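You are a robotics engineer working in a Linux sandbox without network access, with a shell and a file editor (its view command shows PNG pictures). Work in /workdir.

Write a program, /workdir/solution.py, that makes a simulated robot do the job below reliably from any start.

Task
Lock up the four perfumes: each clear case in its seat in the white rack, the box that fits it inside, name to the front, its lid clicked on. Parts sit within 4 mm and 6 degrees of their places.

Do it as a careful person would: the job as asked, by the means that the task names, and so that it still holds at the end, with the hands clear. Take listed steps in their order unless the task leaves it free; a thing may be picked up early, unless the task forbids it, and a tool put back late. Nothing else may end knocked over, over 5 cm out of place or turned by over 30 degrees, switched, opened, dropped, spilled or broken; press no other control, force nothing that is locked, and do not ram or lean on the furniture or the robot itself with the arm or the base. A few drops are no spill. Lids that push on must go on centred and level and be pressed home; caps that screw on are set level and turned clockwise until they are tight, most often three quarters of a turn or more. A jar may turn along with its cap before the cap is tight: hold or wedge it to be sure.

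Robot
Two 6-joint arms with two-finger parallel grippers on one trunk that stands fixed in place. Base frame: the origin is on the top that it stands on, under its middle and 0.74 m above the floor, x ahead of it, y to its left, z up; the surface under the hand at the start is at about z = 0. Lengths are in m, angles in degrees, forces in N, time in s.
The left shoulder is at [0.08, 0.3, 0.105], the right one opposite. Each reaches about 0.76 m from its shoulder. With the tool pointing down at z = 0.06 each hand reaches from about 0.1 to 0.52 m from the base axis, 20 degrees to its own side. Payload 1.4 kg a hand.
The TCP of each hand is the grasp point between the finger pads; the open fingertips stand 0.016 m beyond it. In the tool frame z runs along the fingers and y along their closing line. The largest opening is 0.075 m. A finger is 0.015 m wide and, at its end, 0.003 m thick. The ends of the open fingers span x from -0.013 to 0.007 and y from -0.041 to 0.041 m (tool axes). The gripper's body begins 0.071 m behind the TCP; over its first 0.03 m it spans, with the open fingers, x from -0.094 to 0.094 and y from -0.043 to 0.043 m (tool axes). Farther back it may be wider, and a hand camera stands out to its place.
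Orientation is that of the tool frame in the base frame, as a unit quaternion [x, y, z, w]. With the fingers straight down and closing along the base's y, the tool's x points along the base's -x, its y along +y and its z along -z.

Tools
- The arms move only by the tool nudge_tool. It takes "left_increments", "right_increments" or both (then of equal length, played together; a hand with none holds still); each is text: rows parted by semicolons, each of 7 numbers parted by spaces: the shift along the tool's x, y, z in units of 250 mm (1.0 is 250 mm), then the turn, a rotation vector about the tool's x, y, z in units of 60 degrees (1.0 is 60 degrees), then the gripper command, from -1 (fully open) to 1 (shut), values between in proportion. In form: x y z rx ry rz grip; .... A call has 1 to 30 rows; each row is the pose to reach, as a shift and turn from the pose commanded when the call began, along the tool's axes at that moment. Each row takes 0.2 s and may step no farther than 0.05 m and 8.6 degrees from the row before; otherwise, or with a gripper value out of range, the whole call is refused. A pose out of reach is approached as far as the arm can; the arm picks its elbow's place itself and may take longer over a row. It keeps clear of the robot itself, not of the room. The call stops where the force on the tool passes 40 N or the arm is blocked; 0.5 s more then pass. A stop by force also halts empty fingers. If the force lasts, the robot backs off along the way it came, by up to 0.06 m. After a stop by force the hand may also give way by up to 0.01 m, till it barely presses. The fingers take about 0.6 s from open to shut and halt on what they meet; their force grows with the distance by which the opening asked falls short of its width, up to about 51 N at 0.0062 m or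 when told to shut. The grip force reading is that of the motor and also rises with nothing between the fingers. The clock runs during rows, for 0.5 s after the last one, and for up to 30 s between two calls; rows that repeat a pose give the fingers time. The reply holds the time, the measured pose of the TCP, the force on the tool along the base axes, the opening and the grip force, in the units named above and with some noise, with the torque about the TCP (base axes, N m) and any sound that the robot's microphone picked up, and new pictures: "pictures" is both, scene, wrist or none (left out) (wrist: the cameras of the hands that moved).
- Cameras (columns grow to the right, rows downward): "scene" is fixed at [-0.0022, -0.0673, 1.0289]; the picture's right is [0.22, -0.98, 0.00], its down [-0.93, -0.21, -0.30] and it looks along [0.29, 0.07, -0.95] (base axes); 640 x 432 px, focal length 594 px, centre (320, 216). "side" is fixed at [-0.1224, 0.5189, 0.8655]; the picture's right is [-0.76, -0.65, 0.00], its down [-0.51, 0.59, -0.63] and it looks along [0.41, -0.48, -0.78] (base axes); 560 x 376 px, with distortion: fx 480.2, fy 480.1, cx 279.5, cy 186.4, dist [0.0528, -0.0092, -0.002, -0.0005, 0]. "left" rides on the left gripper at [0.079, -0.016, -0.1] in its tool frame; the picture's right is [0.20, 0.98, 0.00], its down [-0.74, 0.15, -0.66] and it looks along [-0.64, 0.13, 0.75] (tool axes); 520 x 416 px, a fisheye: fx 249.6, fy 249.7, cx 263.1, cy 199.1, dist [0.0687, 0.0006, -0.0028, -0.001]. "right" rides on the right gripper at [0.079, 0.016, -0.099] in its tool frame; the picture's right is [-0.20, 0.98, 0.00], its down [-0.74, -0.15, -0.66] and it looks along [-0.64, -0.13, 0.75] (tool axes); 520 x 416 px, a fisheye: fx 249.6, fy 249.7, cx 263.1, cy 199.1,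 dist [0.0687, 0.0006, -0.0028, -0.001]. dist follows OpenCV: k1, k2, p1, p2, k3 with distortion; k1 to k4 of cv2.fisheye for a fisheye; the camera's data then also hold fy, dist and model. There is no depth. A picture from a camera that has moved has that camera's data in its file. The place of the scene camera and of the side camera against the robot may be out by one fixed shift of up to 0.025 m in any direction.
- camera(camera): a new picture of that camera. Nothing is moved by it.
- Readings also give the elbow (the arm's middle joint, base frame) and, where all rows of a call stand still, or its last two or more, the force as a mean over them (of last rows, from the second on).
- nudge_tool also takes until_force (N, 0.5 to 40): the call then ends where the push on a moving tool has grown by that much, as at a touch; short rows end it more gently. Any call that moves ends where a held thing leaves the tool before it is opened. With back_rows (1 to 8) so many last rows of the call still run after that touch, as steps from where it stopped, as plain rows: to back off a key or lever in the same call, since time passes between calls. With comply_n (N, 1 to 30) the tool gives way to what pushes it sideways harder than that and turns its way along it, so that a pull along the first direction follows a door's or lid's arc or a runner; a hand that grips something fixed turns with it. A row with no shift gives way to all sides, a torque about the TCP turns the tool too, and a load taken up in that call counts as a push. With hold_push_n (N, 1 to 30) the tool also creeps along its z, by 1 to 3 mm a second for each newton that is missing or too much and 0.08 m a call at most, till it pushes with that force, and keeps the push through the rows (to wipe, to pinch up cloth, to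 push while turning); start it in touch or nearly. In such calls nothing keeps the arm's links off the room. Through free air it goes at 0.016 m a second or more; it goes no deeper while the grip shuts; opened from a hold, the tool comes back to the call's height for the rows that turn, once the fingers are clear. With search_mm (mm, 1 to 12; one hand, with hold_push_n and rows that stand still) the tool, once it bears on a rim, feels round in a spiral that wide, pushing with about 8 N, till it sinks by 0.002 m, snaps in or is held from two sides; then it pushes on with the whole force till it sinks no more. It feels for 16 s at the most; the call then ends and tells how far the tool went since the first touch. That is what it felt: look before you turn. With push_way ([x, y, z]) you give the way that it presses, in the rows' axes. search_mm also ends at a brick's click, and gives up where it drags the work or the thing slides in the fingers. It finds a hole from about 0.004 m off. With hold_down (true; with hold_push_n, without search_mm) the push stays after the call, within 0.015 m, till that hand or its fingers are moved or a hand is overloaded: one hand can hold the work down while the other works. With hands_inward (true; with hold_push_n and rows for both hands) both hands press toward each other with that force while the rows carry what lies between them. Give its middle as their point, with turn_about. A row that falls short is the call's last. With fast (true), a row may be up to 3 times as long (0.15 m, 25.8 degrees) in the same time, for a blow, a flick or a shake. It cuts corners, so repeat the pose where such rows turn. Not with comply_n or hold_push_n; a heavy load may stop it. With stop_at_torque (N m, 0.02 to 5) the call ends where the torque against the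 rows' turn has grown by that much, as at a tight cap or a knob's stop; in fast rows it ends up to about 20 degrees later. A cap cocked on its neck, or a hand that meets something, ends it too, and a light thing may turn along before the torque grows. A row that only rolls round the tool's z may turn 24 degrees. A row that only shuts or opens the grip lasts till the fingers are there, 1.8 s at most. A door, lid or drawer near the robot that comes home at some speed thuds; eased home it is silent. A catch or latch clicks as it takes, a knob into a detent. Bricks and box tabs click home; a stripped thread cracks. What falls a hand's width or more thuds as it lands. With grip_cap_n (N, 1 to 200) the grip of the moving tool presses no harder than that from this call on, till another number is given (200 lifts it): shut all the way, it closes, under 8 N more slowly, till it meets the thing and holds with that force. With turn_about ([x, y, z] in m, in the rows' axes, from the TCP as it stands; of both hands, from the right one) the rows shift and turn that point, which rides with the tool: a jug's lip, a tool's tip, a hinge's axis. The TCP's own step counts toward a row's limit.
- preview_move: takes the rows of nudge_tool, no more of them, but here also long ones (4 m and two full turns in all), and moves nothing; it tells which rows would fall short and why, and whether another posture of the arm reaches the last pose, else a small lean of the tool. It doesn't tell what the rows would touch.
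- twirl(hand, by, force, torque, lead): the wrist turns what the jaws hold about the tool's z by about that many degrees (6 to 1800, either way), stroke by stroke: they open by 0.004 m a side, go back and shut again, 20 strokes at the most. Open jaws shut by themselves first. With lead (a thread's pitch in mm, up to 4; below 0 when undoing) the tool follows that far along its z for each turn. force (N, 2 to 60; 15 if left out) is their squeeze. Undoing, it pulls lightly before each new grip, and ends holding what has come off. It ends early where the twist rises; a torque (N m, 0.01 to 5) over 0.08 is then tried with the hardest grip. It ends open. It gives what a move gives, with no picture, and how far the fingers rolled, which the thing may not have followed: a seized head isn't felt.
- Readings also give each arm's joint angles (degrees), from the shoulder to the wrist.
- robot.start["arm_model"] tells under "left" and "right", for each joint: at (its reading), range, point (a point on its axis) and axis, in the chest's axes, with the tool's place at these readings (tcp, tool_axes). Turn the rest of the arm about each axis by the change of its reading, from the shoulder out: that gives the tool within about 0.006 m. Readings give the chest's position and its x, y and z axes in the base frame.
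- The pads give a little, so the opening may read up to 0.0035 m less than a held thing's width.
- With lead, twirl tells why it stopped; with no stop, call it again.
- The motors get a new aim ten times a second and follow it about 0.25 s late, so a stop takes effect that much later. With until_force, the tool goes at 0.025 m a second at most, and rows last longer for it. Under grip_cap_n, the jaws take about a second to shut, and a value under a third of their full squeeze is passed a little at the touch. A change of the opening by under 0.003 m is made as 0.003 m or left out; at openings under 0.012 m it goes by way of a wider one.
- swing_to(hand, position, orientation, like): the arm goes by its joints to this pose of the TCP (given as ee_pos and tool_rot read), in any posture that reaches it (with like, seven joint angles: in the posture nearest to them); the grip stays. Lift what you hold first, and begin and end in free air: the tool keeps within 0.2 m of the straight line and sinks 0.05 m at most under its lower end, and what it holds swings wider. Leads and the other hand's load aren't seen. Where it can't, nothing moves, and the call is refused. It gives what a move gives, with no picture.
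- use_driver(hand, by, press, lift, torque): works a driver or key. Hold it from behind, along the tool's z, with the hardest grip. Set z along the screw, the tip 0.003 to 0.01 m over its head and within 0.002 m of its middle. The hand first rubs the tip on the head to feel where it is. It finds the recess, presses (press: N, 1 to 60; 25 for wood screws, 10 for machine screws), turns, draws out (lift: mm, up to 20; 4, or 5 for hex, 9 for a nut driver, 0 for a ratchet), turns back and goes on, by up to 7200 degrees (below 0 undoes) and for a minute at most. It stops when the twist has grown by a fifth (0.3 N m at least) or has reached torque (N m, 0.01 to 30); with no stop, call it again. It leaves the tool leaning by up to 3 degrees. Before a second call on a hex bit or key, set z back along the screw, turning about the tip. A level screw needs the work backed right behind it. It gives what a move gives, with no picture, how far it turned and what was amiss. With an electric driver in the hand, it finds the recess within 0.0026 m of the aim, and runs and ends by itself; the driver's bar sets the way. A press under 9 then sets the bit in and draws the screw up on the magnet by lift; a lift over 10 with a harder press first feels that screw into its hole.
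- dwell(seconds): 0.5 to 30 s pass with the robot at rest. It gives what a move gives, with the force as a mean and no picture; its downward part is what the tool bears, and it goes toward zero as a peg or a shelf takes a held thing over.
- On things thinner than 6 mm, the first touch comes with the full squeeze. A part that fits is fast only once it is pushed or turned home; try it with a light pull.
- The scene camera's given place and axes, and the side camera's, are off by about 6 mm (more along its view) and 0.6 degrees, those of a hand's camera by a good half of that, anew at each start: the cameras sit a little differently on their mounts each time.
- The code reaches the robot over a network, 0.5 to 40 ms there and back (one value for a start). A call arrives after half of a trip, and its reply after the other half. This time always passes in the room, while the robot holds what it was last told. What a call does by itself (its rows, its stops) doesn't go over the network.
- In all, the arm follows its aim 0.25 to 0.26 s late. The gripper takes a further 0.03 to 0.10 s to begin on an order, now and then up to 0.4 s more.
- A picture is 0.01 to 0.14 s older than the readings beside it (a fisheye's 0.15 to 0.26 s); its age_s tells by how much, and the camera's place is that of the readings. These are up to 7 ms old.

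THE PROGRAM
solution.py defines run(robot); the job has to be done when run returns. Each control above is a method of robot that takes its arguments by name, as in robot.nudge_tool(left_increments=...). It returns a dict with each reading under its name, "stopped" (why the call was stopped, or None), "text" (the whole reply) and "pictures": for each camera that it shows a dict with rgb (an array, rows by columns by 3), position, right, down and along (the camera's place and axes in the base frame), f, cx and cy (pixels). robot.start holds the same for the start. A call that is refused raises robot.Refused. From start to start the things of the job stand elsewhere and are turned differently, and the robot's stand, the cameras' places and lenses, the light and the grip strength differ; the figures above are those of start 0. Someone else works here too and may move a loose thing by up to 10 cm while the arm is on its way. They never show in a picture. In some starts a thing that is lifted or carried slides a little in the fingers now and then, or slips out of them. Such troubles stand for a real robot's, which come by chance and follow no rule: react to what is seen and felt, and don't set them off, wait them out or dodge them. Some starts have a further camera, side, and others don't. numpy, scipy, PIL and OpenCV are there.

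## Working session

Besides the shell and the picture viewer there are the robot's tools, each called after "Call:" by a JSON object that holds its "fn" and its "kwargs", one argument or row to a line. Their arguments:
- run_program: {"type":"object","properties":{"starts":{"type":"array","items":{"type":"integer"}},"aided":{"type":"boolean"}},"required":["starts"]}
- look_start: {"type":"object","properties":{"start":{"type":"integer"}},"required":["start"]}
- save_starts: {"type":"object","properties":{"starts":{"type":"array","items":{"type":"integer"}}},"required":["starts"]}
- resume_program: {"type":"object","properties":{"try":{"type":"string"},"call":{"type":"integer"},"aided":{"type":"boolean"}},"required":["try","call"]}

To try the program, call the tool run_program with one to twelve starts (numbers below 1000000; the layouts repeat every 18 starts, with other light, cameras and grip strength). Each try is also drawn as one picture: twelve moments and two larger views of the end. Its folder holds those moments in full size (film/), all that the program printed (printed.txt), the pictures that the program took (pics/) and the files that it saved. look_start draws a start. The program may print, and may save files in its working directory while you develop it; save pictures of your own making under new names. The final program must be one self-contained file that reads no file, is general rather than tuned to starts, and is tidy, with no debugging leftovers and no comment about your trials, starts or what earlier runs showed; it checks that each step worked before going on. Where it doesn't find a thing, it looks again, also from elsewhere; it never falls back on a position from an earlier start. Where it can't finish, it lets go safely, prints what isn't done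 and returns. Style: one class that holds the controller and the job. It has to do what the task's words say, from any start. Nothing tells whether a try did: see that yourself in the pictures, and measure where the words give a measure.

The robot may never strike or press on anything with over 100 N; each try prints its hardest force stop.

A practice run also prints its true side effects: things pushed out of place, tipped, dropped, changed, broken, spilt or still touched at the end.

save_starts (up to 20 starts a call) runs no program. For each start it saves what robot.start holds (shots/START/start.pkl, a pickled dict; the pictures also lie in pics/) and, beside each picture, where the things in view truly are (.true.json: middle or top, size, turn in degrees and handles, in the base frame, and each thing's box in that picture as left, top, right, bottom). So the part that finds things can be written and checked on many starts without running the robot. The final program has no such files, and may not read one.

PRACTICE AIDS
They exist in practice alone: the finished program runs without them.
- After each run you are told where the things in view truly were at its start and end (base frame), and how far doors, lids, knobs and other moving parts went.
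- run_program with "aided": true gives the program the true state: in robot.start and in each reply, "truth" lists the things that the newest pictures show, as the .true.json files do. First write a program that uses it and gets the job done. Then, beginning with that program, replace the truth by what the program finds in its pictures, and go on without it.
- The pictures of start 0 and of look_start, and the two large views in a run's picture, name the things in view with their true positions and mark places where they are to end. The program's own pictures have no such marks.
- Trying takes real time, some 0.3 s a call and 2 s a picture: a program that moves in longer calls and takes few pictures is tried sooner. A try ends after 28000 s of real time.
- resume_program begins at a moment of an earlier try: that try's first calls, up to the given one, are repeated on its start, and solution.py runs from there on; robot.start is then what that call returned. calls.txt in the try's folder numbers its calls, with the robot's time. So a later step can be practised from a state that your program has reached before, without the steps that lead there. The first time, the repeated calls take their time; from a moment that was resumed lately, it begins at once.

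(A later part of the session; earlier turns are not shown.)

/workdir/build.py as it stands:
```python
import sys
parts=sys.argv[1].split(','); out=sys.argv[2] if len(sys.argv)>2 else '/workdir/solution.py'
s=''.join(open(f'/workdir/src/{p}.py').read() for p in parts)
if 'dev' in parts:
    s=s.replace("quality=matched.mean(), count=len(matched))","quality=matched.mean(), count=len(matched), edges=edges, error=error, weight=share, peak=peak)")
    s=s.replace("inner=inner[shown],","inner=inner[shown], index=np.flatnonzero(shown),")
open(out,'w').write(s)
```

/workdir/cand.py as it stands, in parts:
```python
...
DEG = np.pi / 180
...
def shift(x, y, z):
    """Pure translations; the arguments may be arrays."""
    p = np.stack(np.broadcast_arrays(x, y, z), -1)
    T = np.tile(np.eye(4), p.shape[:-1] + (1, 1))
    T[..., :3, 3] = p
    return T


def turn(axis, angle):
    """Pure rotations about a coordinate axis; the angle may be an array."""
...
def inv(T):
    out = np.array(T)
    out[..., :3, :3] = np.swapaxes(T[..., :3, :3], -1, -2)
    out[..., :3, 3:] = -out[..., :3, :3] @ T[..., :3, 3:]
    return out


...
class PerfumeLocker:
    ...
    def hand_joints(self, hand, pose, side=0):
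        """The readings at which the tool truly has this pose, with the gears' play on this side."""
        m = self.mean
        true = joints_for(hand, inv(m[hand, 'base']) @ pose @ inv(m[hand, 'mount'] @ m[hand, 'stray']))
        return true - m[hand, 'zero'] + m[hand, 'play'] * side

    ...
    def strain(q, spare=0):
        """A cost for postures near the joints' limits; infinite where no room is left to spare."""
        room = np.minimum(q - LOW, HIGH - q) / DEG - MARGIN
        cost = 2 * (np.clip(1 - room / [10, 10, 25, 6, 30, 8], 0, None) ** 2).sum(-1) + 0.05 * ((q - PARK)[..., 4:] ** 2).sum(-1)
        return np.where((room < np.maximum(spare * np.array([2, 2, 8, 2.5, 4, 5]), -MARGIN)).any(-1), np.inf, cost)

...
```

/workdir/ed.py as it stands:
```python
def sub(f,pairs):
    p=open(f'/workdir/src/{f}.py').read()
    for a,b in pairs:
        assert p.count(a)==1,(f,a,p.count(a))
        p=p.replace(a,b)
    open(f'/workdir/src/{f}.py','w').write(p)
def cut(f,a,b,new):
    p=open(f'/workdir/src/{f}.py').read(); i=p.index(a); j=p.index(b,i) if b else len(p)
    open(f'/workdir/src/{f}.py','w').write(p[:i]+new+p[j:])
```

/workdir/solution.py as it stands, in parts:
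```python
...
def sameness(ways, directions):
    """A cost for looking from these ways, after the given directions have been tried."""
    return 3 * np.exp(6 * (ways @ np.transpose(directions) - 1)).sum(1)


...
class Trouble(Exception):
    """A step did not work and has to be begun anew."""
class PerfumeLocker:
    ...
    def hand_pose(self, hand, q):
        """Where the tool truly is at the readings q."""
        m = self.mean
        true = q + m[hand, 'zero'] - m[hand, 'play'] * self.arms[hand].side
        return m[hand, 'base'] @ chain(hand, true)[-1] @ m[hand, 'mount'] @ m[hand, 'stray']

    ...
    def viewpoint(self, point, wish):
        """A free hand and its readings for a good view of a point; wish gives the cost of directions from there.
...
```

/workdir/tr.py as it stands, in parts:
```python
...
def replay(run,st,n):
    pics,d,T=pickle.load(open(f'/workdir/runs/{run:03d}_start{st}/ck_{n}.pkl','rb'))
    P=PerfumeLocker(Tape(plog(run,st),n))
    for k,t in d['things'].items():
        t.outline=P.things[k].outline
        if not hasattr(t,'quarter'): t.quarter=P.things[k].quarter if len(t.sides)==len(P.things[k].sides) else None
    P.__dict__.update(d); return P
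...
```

```bash
cd /workdir && export OMP_NUM_THREADS=1 OPENBLAS_NUM_THREADS=1 && cat > t89.py <<'E'
from tr import *
P=replay(44,559,80)
hand='left'; arm=P.arms[hand]; other=P.arms['right']
def count(point,off):
    azimuth, roll, slant, far, aside = P.random.uniform([0, 0, 0.2, 0,-1], [6.3, 6.3, 1.15, 1,1], (6000, 5)).T
    distance = 0.2 + 0.3 * far ** 2
    cameras = shift(*point) @ turn(2, azimuth) @ turn(0, np.pi - slant) @ turn(2, roll) @ shift(0, 0, -distance)
    tools = cameras @ turn(0, off(aside) * DEG) @ inv(arm.camera)
    q = P.hand_joints(hand, tools)
    ok=np.isfinite(P.strain(q)); hi=(tools[:, 2, 3] > 0.16) & (cameras[:, 2, 3] > 0.17)
    return (ok&hi).sum()
for nm,off in (('-18',lambda a:-18+0*a),('-35',lambda a:-35+0*a),('0',lambda a:0*a),('mix',lambda a:-18+25*a**5)):
    print(nm)
    for x in (.15,.2,.25,.3,.4,.55):
        print(x,[int(count(np.array([x,y,.02]),off)) for y in (-.3,-.15,0,.1,.2,.3,.4)])
E
python3 t89.py; grep -n "^PATIENCE\|^ROUNDS\|^LONGEST\|^MARGIN\|^LOW\|^HIGH" cand.py
```

```text
-18
0.15 [115, 181, 82, 18, 0, 0, 0]
0.2 [121, 148, 127, 32, 1, 0, 0]
0.25 [141, 171, 149, 59, 23, 4, 23]
0.3 [104, 157, 158, 125, 61, 44, 57]
0.4 [97, 168, 185, 182, 142, 124, 154]
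0.55 [42, 93, 138, 163, 174, 207, 189]
-35
0.15 [168, 210, 159, 83, 10, 0, 9]
0.2 [151, 227, 191, 133, 44, 15, 38]
0.25 [180, 234, 223, 148, 75, 58, 95]
0.3 [143, 232, 253, 193, 143, 102, 139]
0.4 [104, 208, 270, 264, 228, 229, 207]
0.55 [66, 114, 204, 241, 244, 270, 245]
0
0.15 [102, 102, 85, 31, 2, 0, 0]
0.2 [90, 156, 139, 64, 7, 2, 7]
0.25 [77, 141, 133, 85, 36, 12, 26]
0.3 [66, 127, 123, 112, 82, 49, 52]
0.4 [51, 85, 139, 144, 138, 116, 138]
0.55 [31, 60, 98, 128, 136, 138, 143]
mix
0.15 [111, 149, 83, 28, 1, 0, 0]
0.2 [113, 192, 138, 48, 4, 3, 5]
0.25 [121, 175, 142, 89, 30, 8, 21]
0.3 [102, 194, 173, 127, 62, 41, 54]
0.4 [78, 148, 176, 188, 158, 139, 159]
0.55 [32, 90, 171, 170, 203, 211, 207]
43:LOW = np.array([-75, -80, 20, -88, 2, -118]) * DEG
44:HIGH = np.array([110, 110, 172, 88, 178, 118]) * DEG
45:MARGIN = np.array([2, 2, 2, 3.5, 12, 3.5])
60:PATIENCE, ROUNDS, LONGEST = 12, 3, 3600  # setbacks for a thing, tries at the whole job, seconds
```

```bash
cd /workdir && export OMP_NUM_THREADS=1 OPENBLAS_NUM_THREADS=1 && cp -r src src_v9 && python3 - <<'E'
from ed import sub
sub('p3',[("""        if not options:
            raise Trouble('no place to look from')
""","""        if not options and point[0] < 0.3:  # too near the shoulder; the lens is wide enough to aim farther out
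            return self.viewpoint(point + [0.05, 0, 0], wish)
        if not options:
            raise Trouble('no place to look from')
""")])
E
cat > t90.py <<'E'
from tr import *
P=replay(44,559,80)
for x in (.15,.2,.2466,.3):
  for y in (.15,.3,.38):
    p=np.array([x,y,.02])
    try:
        h,q=P.viewpoint(p,lambda way: sameness(way,[np.zeros(3)]))
        C=P.hand_pose(h,q)@P.arms[h].camera; v=inv(C)@np.r_[p,1]
        print(x,y,h,C[:3,3].round(2),'off-axis %.0f'%(np.arccos(v[2]/np.linalg.norm(v[:3]))/DEG),'xy',(np.arctan2(v[:2],v[2])/DEG).round(0))
    except Trouble as e: print(x,y,e)
E
python3 t90.py; python3 build.py p0,p1,p2,p2b,p3,p4,p5 && cp solution.py final_v4.py && wc solution.py
```

```text
0.15 0.15 left [0.1 0.1 0.3] off-axis 22 xy [ 11. -20.]
0.15 0.3 left [0.1 0.3 0.2] off-axis 39 xy [ -3. -39.]
0.15 0.38 left [0.2 0.3 0.3] off-axis 31 xy [ 23. -23.]
0.2 0.15 left [0.1 0.2 0.2] off-axis 18 xy [ -0. -18.]
0.2 0.3 left [0.1 0.2 0.2] off-axis 26 xy [  7. -25.]
0.2 0.38 left [0.2 0.3 0.3] off-axis 18 xy [ 11. -15.]
0.2466 0.15 left [0.1 0.2 0.2] off-axis 18 xy [ -0. -18.]
0.2466 0.3 left [0.2 0.2 0.3] off-axis 18 xy [ 11. -15.]
0.2466 0.38 left [0.3 0.3 0.3] off-axis 18 xy [ -0. -18.]
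0.3 0.15 left [0.2 0.1 0.3] off-axis 18 xy [ -0. -18.]
0.3 0.3 left [0.2 0.3 0.3] off-axis 18 xy [ -0. -18.]
0.3 0.38 left [0.3 0.3 0.3] off-axis 18 xy [ -0. -18.]
  1828  12804 103415 solution.py
```

```bash
cd /workdir && sed -n 1,420p solution.py
```

```text
"""Lock up four perfumes: cases into the rack, boxes into the cases, lids clicked on.

The hand cameras do all the seeing. The edges of each thing are fitted in every picture, and one
Kalman filter holds the poses of the things together with the errors of both arms.
A thing's frame lies in the middle of its foot: x along its width, -y to its front, z up.
"""
from types import SimpleNamespace

import cv2
import numpy as np
from scipy.ndimage import gaussian_filter
from scipy.optimize import least_squares
from scipy.spatial.transform import Rotation

DEG = np.pi / 180
SIDE = {'left': 1, 'right': -1}
OTHER = {'left': 'right', 'right': 'left'}

# The parts, from the tall set to the squat one.
SETS = ('tall', 'slim', 'broad', 'squat')
SIZES = {'case': [(0.045 + 0.012 * i, 0.043, 0.108 - 0.016 * i) for i in range(4)],
         'box': [(0.036 + 0.012 * i, 0.034, 0.118 - 0.016 * i) for i in range(4)],
         'lid': [(0.051 + 0.012 * i, 0.049, 0.029) for i in range(4)]}
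RACK_SIZE = (0.36, 0.08, 0.022)
LEAFLET_SIZE, LEAFLET_LEAN = (0.42, 0.1, 0.297), 26 * DEG
SEATS = (-0.1425, -0.0655, 0.0235, 0.1245)
SEAT_FLOOR = 0.008
CASE_FLOOR = 0.004
LID_OVERLAP = 0.0065

# What the parts look like.
CORNER, STEP, LINE = range(3)
STRIP = (0.349, 0.016)
SEAT_ROOM, CHAMFER = 0.00125, 0.0015
RINGS, RING_INSET = (0.0011, 0.0109), 0.0005
ROUNDING = {'case': (0.5, 0), 'box': (0.1, 0.00023), 'lid': (0.34, 0.00011)}  # how far corners seem cut: pixels, m
DOT = 0.008
DISC, LABEL = 0.62, (0.08, 0.38)
BOX_COLOURS = ((24, 0.25, 0.7), (-80, 0.35, 1.5), (126, 0.4, 1.5), (13, 0.7, 2.5))

# The arms.
LINKS = ((0.02, 0, 0), (0, 0, 0.264), (0.245, 0, 0.06), (0.074, 0, 0), (0, 0, 0), (0.1663, 0, -0.044))
LOW = np.array([-75, -80, 20, -88, 2, -118]) * DEG
HIGH = np.array([110, 110, 172, 88, 178, 118]) * DEG
MARGIN = np.array([2, 2, 2, 3.5, 12, 3.5])
BAND = np.array([0.4, 1.2, 1.05, 1.45, 1.35, 0.85]) * DEG
SCATTER = np.array([0.1, 0.15, 0.22, 0.15, 0.15, 0.15]) * DEG
STIFFNESS = np.array([80, 80, 80, 10, 10, 10])
PARK = np.array([0, -39, 102, 78, 90, 0]) * DEG
SURVEY = np.array([[0, -39, 102, 78, 90, 0], [28, -18, 97, 62, 120, -100], [62, -17, 98, 71, 114, 33],
                   [26, -25, 101, 76, 109, 85], [8, -25, 114, 68, 51, 85], [-22, -41, 109, 76, 70, 84]]) * DEG
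OPEN = 0.075
FINGERTIPS = np.array([[0.006, -0.039, 0.0142], [0.006, 0.039, 0.0142]])
GRIP = {'case': 30, 'box': 22, 'lid': 35}
SQUASH = 0.0003
TOLERANCE = {'case': 0.0006, 'box': 0.0008, 'lid': 0.0005}
HOPS = ((0, 0), (0, 0), (0.0016, 0), (-0.0016, 0), (0, 0.0014), (0, -0.0014))  # toward the camera and across its view
BACK, LEAST_BACK = 0.045, 0.028  # how far the hand stands off from a thing before and after gripping it
REGRIP = 2.5
PATIENCE, ROUNDS, LONGEST = 12, 3, 3600  # setbacks for a thing, tries at the whole job, seconds

# The robot's stand and the arms' feet: (x, y, size).
STAND = ((0, 0, (0.12, 0.12, 0.08)), (0, 0, (0.06, 0.06, 1)), (0.06, 0.3, (0.08, 0.2, 0.02)), (0.06, -0.3, (0.08, 0.2, 0.02)),
         (0.06, 0.3, (0.13, 0.12, 0.16)), (0.06, -0.3, (0.13, 0.12, 0.16)))


def shift(x, y, z):
    """Pure translations; the arguments may be arrays."""
    p = np.stack(np.broadcast_arrays(x, y, z), -1)
    T = np.tile(np.eye(4), p.shape[:-1] + (1, 1))
    T[..., :3, 3] = p
    return T


def turn(axis, angle):
    """Pure rotations about a coordinate axis; the angle may be an array."""
    T = np.tile(np.eye(4), np.shape(angle) + (1, 1))
    i, j = (axis + 1) % 3, (axis + 2) % 3
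    T[..., i, i] = T[..., j, j] = np.cos(angle)
    T[..., j, i] = np.sin(angle)
    T[..., i, j] = -T[..., j, i]
    return T


def frame(rotation, position):
    T = np.eye(4)
    T[:3, :3], T[:3, 3] = rotation, position
    return T


def inv(T):
    out = np.array(T)
    out[..., :3, :3] = np.swapaxes(T[..., :3, :3], -1, -2)
    out[..., :3, 3:] = -out[..., :3, :3] @ T[..., :3, 3:]
    return out


def apply(T, points):
    return points @ np.swapaxes(T[..., :3, :3], -1, -2) + T[..., None, :3, 3]


def from_twist(d):
    """The pose that has the translation d[:3] and the rotation vector d[3:]."""
    return frame(Rotation.from_rotvec(d[3:]).as_matrix(), d[:3])


def to_twist(T):
    return np.r_[T[:3, 3], Rotation.from_matrix(T[:3, :3]).as_rotvec()]


def adjoint(T):
    """Carries a small twist from the frame T into the frame in which T is given."""
    A = np.zeros((6, 6))
    A[:3, :3] = A[3:, 3:] = T[:3, :3]
    A[:3, 3:] = np.cross(T[:3, 3], T[:3, :3].T).T
    return A


def unit(v):
    return v / (np.linalg.norm(v, axis=-1, keepdims=True) + 1e-12)


def spread(position, degrees):
    """Six standard deviations from those of the position (m) and of the rotation (degrees)."""
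    return np.r_[np.broadcast_to(position, 3), np.broadcast_to(degrees, 3) * DEG]


def chain(hand, q):
    """The frames of the six joints and of the tool, by the readings q."""
    s = SIDE[hand]
    angles = (q - np.array([0, 0, 90, 0, 90, 0]) * DEG) * [-s, 1, 1, 1, s, -s]
    T, frames = shift(0.06, 0.3 * s, 0.105), []
    for k, axis in enumerate((2, 1, 1, 1, 2, 0)):
        frames.append(T @ turn(axis, angles[..., k]))
        T = frames[-1] @ shift(*LINKS[k])
    return frames + [T @ turn(1, np.pi / 2)]


def jacobian(hand, q):
    """The tool's twist, in its own axes, for a turn of each joint."""
    s = SIDE[hand]
    *joints, tool = chain(hand, q)
    return np.stack([sign * adjoint(inv(tool) @ T)[:, 3 + axis]
                     for T, axis, sign in zip(joints, (2, 1, 1, 1, 2, 0), (-s, 1, 1, 1, s, -s))], 1)


def joints_for(hand, T):
    """Inverse kinematics. Out of reach, the elbow comes out straight, which is past its limit."""
    s, x, y, z = SIDE[hand], T[..., :3, 0], T[..., :3, 1], T[..., :3, 2]
    wrist = T[..., :3, 3] - 0.1663 * z - 0.044 * x - [0.06, 0.3 * s, 0.105]
    azimuth = np.arctan2(wrist[..., 1], wrist[..., 0])
    c, n = np.cos(azimuth), np.sin(azimuth)
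    pitch = np.arctan2(-z[..., 2], c * z[..., 0] + n * z[..., 1])
    yaw = np.arcsin(np.clip(c * z[..., 1] - n * z[..., 0], -1, 1))
    out = np.hypot(wrist[..., 0], wrist[..., 1]) - 0.02 - 0.074 * np.cos(pitch)
    up = wrist[..., 2] + 0.074 * np.sin(pitch)
    d, upper, fore = np.hypot(out, up), 0.264, np.hypot(0.245, 0.06)
    shoulder = np.arctan2(out, up) - np.arccos(np.clip((d * d + upper ** 2 - fore ** 2) / (2 * d * upper), -1, 1))
    elbow = np.arccos(np.clip((d * d - upper ** 2 - fore ** 2) / (2 * fore * upper), -1, 1)) + np.arctan2(0.06, 0.245)
    top = np.stack([c * np.sin(pitch), n * np.sin(pitch), np.cos(pitch)], -1)
    roll = np.arctan2((y * top).sum(-1), -(x * top).sum(-1))
    return np.stack([-s * azimuth, shoulder, elbow, pitch - shoulder - elbow + np.pi / 2,
                     np.pi / 2 + s * yaw, -s * roll], -1)


def raised(q, share):
    """Readings drawn up and back by this share of the way to the parking posture."""
    return q + share * (PARK - q) * [0, 1, 1, 1, 0.5, 0]


def box_distance(points, T, size):
    """Signed distance of points from a block that stands on the origin of T."""
    half = np.asarray(size) / 2
    d = np.abs((points - T[:3, 3]) @ T[:3, :3] - [0, 0, half[2]]) - half
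    return np.linalg.norm(np.maximum(d, 0), axis=-1) + np.minimum(d.max(-1), 0)


def box_points(size, counts):
    """A grid of points through a block, corners included."""
    axes = [np.linspace(-0.5, 0.5, n) * s for n, s in zip(counts, size)]
    return np.stack(np.meshgrid(*axes), -1).reshape(-1, 3) + [0, 0, size[2] / 2]


def sameness(ways, directions):
    """A cost for looking from these ways, after the given directions have been tried."""
    return 3 * np.exp(6 * (ways @ np.transpose(directions) - 1)).sum(1)


def rests(thing):
    """The six ways in which a thing can rest on the table, upright first, with its middle over the origin."""
    turns = [np.eye(4), turn(0, np.pi / 2), turn(1, np.pi / 2), turn(0, np.pi), turn(0, -np.pi / 2), turn(1, -np.pi / 2)]
    return [shift(0, 0, np.abs(T[2, :3]) @ thing.size / 2) @ T @ shift(0, 0, -thing.size[2] / 2) for T in turns]


class Trouble(Exception):
    """A step did not work and has to be begun anew."""


class PerfumeLocker:
    STRAY = spread(0.0008, 0.2)

    def __init__(self, robot):
        self.robot = robot
        self.reply = robot.start
        self.random = np.random.default_rng(0)
        self.arms, self.things, self.snapped, self.clutter = {}, {}, False, 0.55
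        self.mean, self.slot, self.cov = {}, {}, np.zeros((0, 0))
        for hand in SIDE:
            q = self.readings(hand)
            self.arms[hand] = SimpleNamespace(
                q=q, aim=q.copy(), side=np.zeros(6), opening=OPEN, grip=-1.0, held=None, camera=None, white=None,
                adrift=False, centre=0.0, lead=np.array([BAND, BAND]) - np.array([0, 0, 0.3, 0.35, 0, 0]) * DEG)
            self.add_state((hand, 'zero'), np.zeros(6), np.full(6, 2 * DEG))
            self.add_state((hand, 'play'), np.array([0.15, 0, 0, 0.25, 0.25, 0.25]) * DEG, np.full(6, 0.1 * DEG))
            self.add_state((hand, 'base'), np.eye(4), spread(0.01, 0.8))
            self.add_state((hand, 'mount'), np.eye(4), spread(0.004, 1.5))
            self.add_state((hand, 'stray'), np.eye(4), self.STRAY)
        self.add_thing('rack', 'rack', None, RACK_SIZE)
        self.add_thing('leaflet', 'leaflet', None, LEAFLET_SIZE)
        for kind, sizes in SIZES.items():
            for index, size in enumerate(sizes):
                self.add_thing(f'{SETS[index]} {kind}', kind, index, size)

    def add_thing(self, name, kind, index, size):
        """A thing's sides are the other frames that fit its outline; its marks tell how likely each of them is.

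        Where two of its lengths are nearly the same, a quarter turn leads to another side.
        """
        thing = self.things[name] = SimpleNamespace(
            name=name, kind=kind, index=index, size=np.array(size), outline=self.outline(kind, size), parent=None,
            found=False, fallen=False, done=False, setbacks=0, stand=None, bad_grip=False)
        middle, axis = shift(0, 0, size[2] / 2), 1 if abs(size[0] - size[2]) < 0.005 else 2
        square = abs(size[0] - size[3 - axis]) < 0.005
        thing.sides = np.array([middle @ turn(axis, k * np.pi / 2) @ turn(0, over) @ inv(middle)
                                for over in ((0,) if kind == 'case' else (0, np.pi))
                                for k in range(0, 4 if kind == 'box' else 2, 1 if square else 2)])
        thing.quarter = thing.sides[1] if square else None
        thing.marks = np.zeros(len(thing.sides))
        self.add_state(name, np.eye(4), np.zeros(6))

    def mates(self, thing):
        """The case and the box of a thing's set."""
        return [self.things[f'{SETS[thing.index]} {kind}'] for kind in ('case', 'box')]

    def readings(self, hand):
        return np.delete(self.reply[hand + '_joint angles'], 2) * DEG

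    # ------------------------------------------------------------------ the filter

    def add_state(self, key, value, sigma):
        n = len(self.cov)
        self.mean[key], self.slot[key] = value, slice(n, n + 6)
        self.cov = np.pad(self.cov, (0, 6))
        self.loosen(key, sigma)

    def loosen(self, key, sigma):
        """Adds doubt: six standard deviations, or a matrix whose columns are independent errors."""
        root = np.diag(sigma) if sigma.ndim == 1 else sigma
        self.cov[self.slot[key], self.slot[key]] += root @ root.T

    def slack(self, thing):
        """How a thing may shift unseen: between the fingers, in its place or on the table."""
        if thing.parent in SIDE:
            return adjoint(inv(self.mean[thing.name])) * spread([0.003, 0.0007, 0.003], [0.7, 2, 0.7])
        size = 1 if thing.parent else 3
        return adjoint(frame(self.pose(thing.name)[:3, :3].T, 0)) * spread([0.001, 0.001, 0], [0, 0, 1]) * size

    def scale_error(self, key, factor):
        self.cov[self.slot[key]] *= factor
        self.cov[:, self.slot[key]] *= factor

    def hand_pose(self, hand, q):
        """Where the tool truly is at the readings q."""
        m = self.mean
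        true = q + m[hand, 'zero'] - m[hand, 'play'] * self.arms[hand].side
        return m[hand, 'base'] @ chain(hand, true)[-1] @ m[hand, 'mount'] @ m[hand, 'stray']

    def hand_joints(self, hand, pose, side=0):
        """The readings at which the tool truly has this pose, with the gears' play on this side."""
        m = self.mean
        true = joints_for(hand, inv(m[hand, 'base']) @ pose @ inv(m[hand, 'mount'] @ m[hand, 'stray']))
        return true - m[hand, 'zero'] + m[hand, 'play'] * side

    def pose(self, name):
        if name is None:
            return np.eye(4)
        if name in SIDE:
            return self.hand_pose(name, self.arms[name].q)
        return self.pose(self.things[name].parent) @ self.mean[name]

    def block(self, thing):
        """The pose and size of the block that a thing takes up. The leaflet's is a board that leans back."""
        if thing.kind == 'leaflet':
            return self.pose(thing.name) @ turn(0, -LEAFLET_LEAN) @ shift(0, thing.size[1] / 2, 0), thing.size
        return self.pose(thing.name), thing.size

    def sensitivity(self, name):
        """How the pose of a hand or thing, in its own axes, depends on the filter's errors."""
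        J = np.zeros((6, len(self.cov)))
        if name in SIDE:
            arm, stray = self.arms[name], self.mean[name, 'stray']
            joints = adjoint(inv(self.mean[name, 'mount'] @ stray)) @ jacobian(name, arm.q + self.mean[name, 'zero'])
            J[:, self.slot[name, 'base']] = adjoint(inv(self.pose(name)) @ self.mean[name, 'base'])
            J[:, self.slot[name, 'zero']] = joints
            J[:, self.slot[name, 'play']] = -joints * arm.side
            J[:, self.slot[name, 'mount']] = adjoint(inv(stray))
            J[:, self.slot[name, 'stray']] = np.eye(6)
        elif name is not None:
            J = adjoint(inv(self.mean[name])) @ self.sensitivity(self.things[name].parent)
            J[:, self.slot[name]] += np.eye(6)
        return J

    def relative(self, base, name):
        """The pose of one thing in the frame of another, and its sensitivity."""
        T = inv(self.pose(base)) @ self.pose(name)
        return T, self.sensitivity(name) - adjoint(inv(T)) @ self.sensitivity(base)

    def correct(self, J, residual):
        """Takes in measurements that have been scaled to unit noise."""
        gain = np.linalg.solve(J @ self.cov @ J.T + np.eye(len(J)), J @ self.cov).T
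        keep = np.eye(len(self.cov)) - gain @ J
        self.cov = keep @ self.cov @ keep.T + gain @ gain.T
        step = gain @ residual
        for key, value in self.mean.items():
            d = step[self.slot[key]]
            self.mean[key] = value + d if value.ndim == 1 else value @ from_twist(d)

    def attach(self, name, parent):
        """From now on the thing rides on this hand or thing (None is the table)."""
        F = np.eye(len(self.cov))
        pose, F[self.slot[name]] = self.relative(parent, name)
        self.mean[name], self.things[name].parent = pose, parent
        self.cov = F @ self.cov @ F.T

    def reset(self, name, parent, pose, sigma):
        """Forgets what was known of a thing and begins with this guess."""
        self.mean[name], self.things[name].parent, self.things[name].found = pose, parent, True
        self.scale_error(name, 0)
        self.loosen(name, sigma)

    def relabel(self, thing, change):
        """Turns a thing's frame to another of its sides."""
        F = np.eye(len(self.cov))
        F[self.slot[thing.name], self.slot[thing.name]] = adjoint(inv(change))
        self.mean[thing.name], self.cov = self.mean[thing.name] @ change, F @ self.cov @ F.T
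        thing.sides = inv(change) @ thing.sides

    def arm_moved(self, hand, path):
        """Follows the gears' play along a path of readings and lets the stray error drift."""
        arm, key, travel = self.arms[hand], (hand, 'stray'), 0
        start = arm.q
        for q in path:
            arm.side = np.clip(arm.side + (q - arm.q) / (0.3 * DEG), -1, 1)
            travel += np.abs(q - arm.q).max()
            arm.q = q
        keep = np.exp(-np.abs(arm.q - start).max() / 0.4 - min(travel, 0.03))
        self.mean[key] = from_twist(keep * to_twist(self.mean[key]))
        self.scale_error(key, keep)
        self.loosen(key, self.STRAY * np.sqrt(1 - keep ** 2))

    # ------------------------------------------------------------------ pictures and edges

    @staticmethod
    def outline(kind, size):
        """Points on a thing's edges.

        An edge is a CORNER between the faces with the normals a and b, or else a STEP or a LINE
        on the face with the normal a, with b across it, toward the side that is less like the thing.
        """
        (w, d, h), (x, y, z), edges = size, np.eye(3), []

        def rectangle(middle, u, v, style, normal, sign=1):
            for p, q in ((u, v), (-u, v), (v, u), (-v, u)):
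                edges.append((middle + p - q, middle + p + q, style, normal, sign * unit(p)))

        if kind == 'rack':
            rectangle(h * z, w / 2 * x, d / 2 * y, STEP, z)
            rectangle(-d / 2 * y + (h / 2 + 0.0008) * z, STRIP[0] / 2 * x, STRIP[1] / 2 * z, STEP, -y, -1)
            del edges[3]
            for seat, case in zip(SEATS, SIZES['case']):
                for style, out, up in ((CORNER, SEAT_ROOM + CHAMFER, h), (STEP, SEAT_ROOM, h - CHAMFER)):
                    rectangle(seat * x + up * z, (case[0] / 2 + out) * x, (case[1] / 2 + out) * y, style, z, -1)
                    edges[-4:] = [(*e[:3], z, unit(z + e[4])) if style == CORNER else (*e[:3], unit(z + e[4]), unit(e[4] - z))
                                  for e in edges[-4:]]
        elif kind == 'leaflet':
            up = h / 2 * (np.sin(LEAFLET_LEAN) * y + np.cos(LEAFLET_LEAN) * z)
            rectangle(up, w / 2 * x, up, STEP, unit(np.cross(x, up)))
        else:
            if kind == 'case':
                for height in (RINGS[0], h - RINGS[1]):
                    rectangle(height * z, (w / 2 - RING_INSET) * x, (d / 2 - RING_INSET) * y, LINE, 0 * z)
            else:
                rectangle(0 * z, w / 2 * x, d / 2 * y, CORNER, -z)
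            rectangle(h * z, w / 2 * x, d / 2 * y, CORNER, z)
            edges += [(a * w / 2 * x + b * d / 2 * y, a * w / 2 * x + b * d / 2 * y + h * z, CORNER, a * x, b * y)
                      for a in (-1, 1) for b in (-1, 1)]
        rows = []
        for k, (start, end, style, a, b) in enumerate(edges):
            length = np.linalg.norm(end - start)
            count = max(3, int(length / {'rack': 0.006, 'leaflet': 0.012, 'case': 0.004}.get(kind, 0.003)))
            rows += [(start + (end - start) * s / length, unit(end - start), style, a, b, k)
                     for s in np.linspace(0.003, length - 0.003, count)]
        if kind == 'lid':
            for k, angle in enumerate(np.arange(12) * 30 * DEG):
                out = np.array([np.cos(angle), np.sin(angle), 0])
                rows.append((h * z + DOT * out, np.cross(z, out), STEP, z, -out, len(edges) + k // 3))
        return SimpleNamespace(**dict(zip(('points', 'along', 'style', 'a', 'b', 'edge'), map(np.array, zip(*rows)))))

    @staticmethod
    def project(picture, points):
        """Pixels of points in the camera's frame."""
        lens = picture.lens
        radius = np.hypot(points[..., 0], points[..., 1]) + 1e-9
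        angle = np.minimum(np.arctan2(radius, points[..., 2]), 1.5)
        k, square = [float(v) for v in lens['dist']], angle * angle
        scale = angle * (1 + square * (k[0] + square * (k[1] + square * (k[2] + square * k[3])))) / radius
        return np.stack([lens['f'] * points[..., 0] * scale + lens['cx'], lens['fy'] * points[..., 1] * scale + lens['cy']], -1)

    @staticmethod
    def lookup(image, pixels):
```

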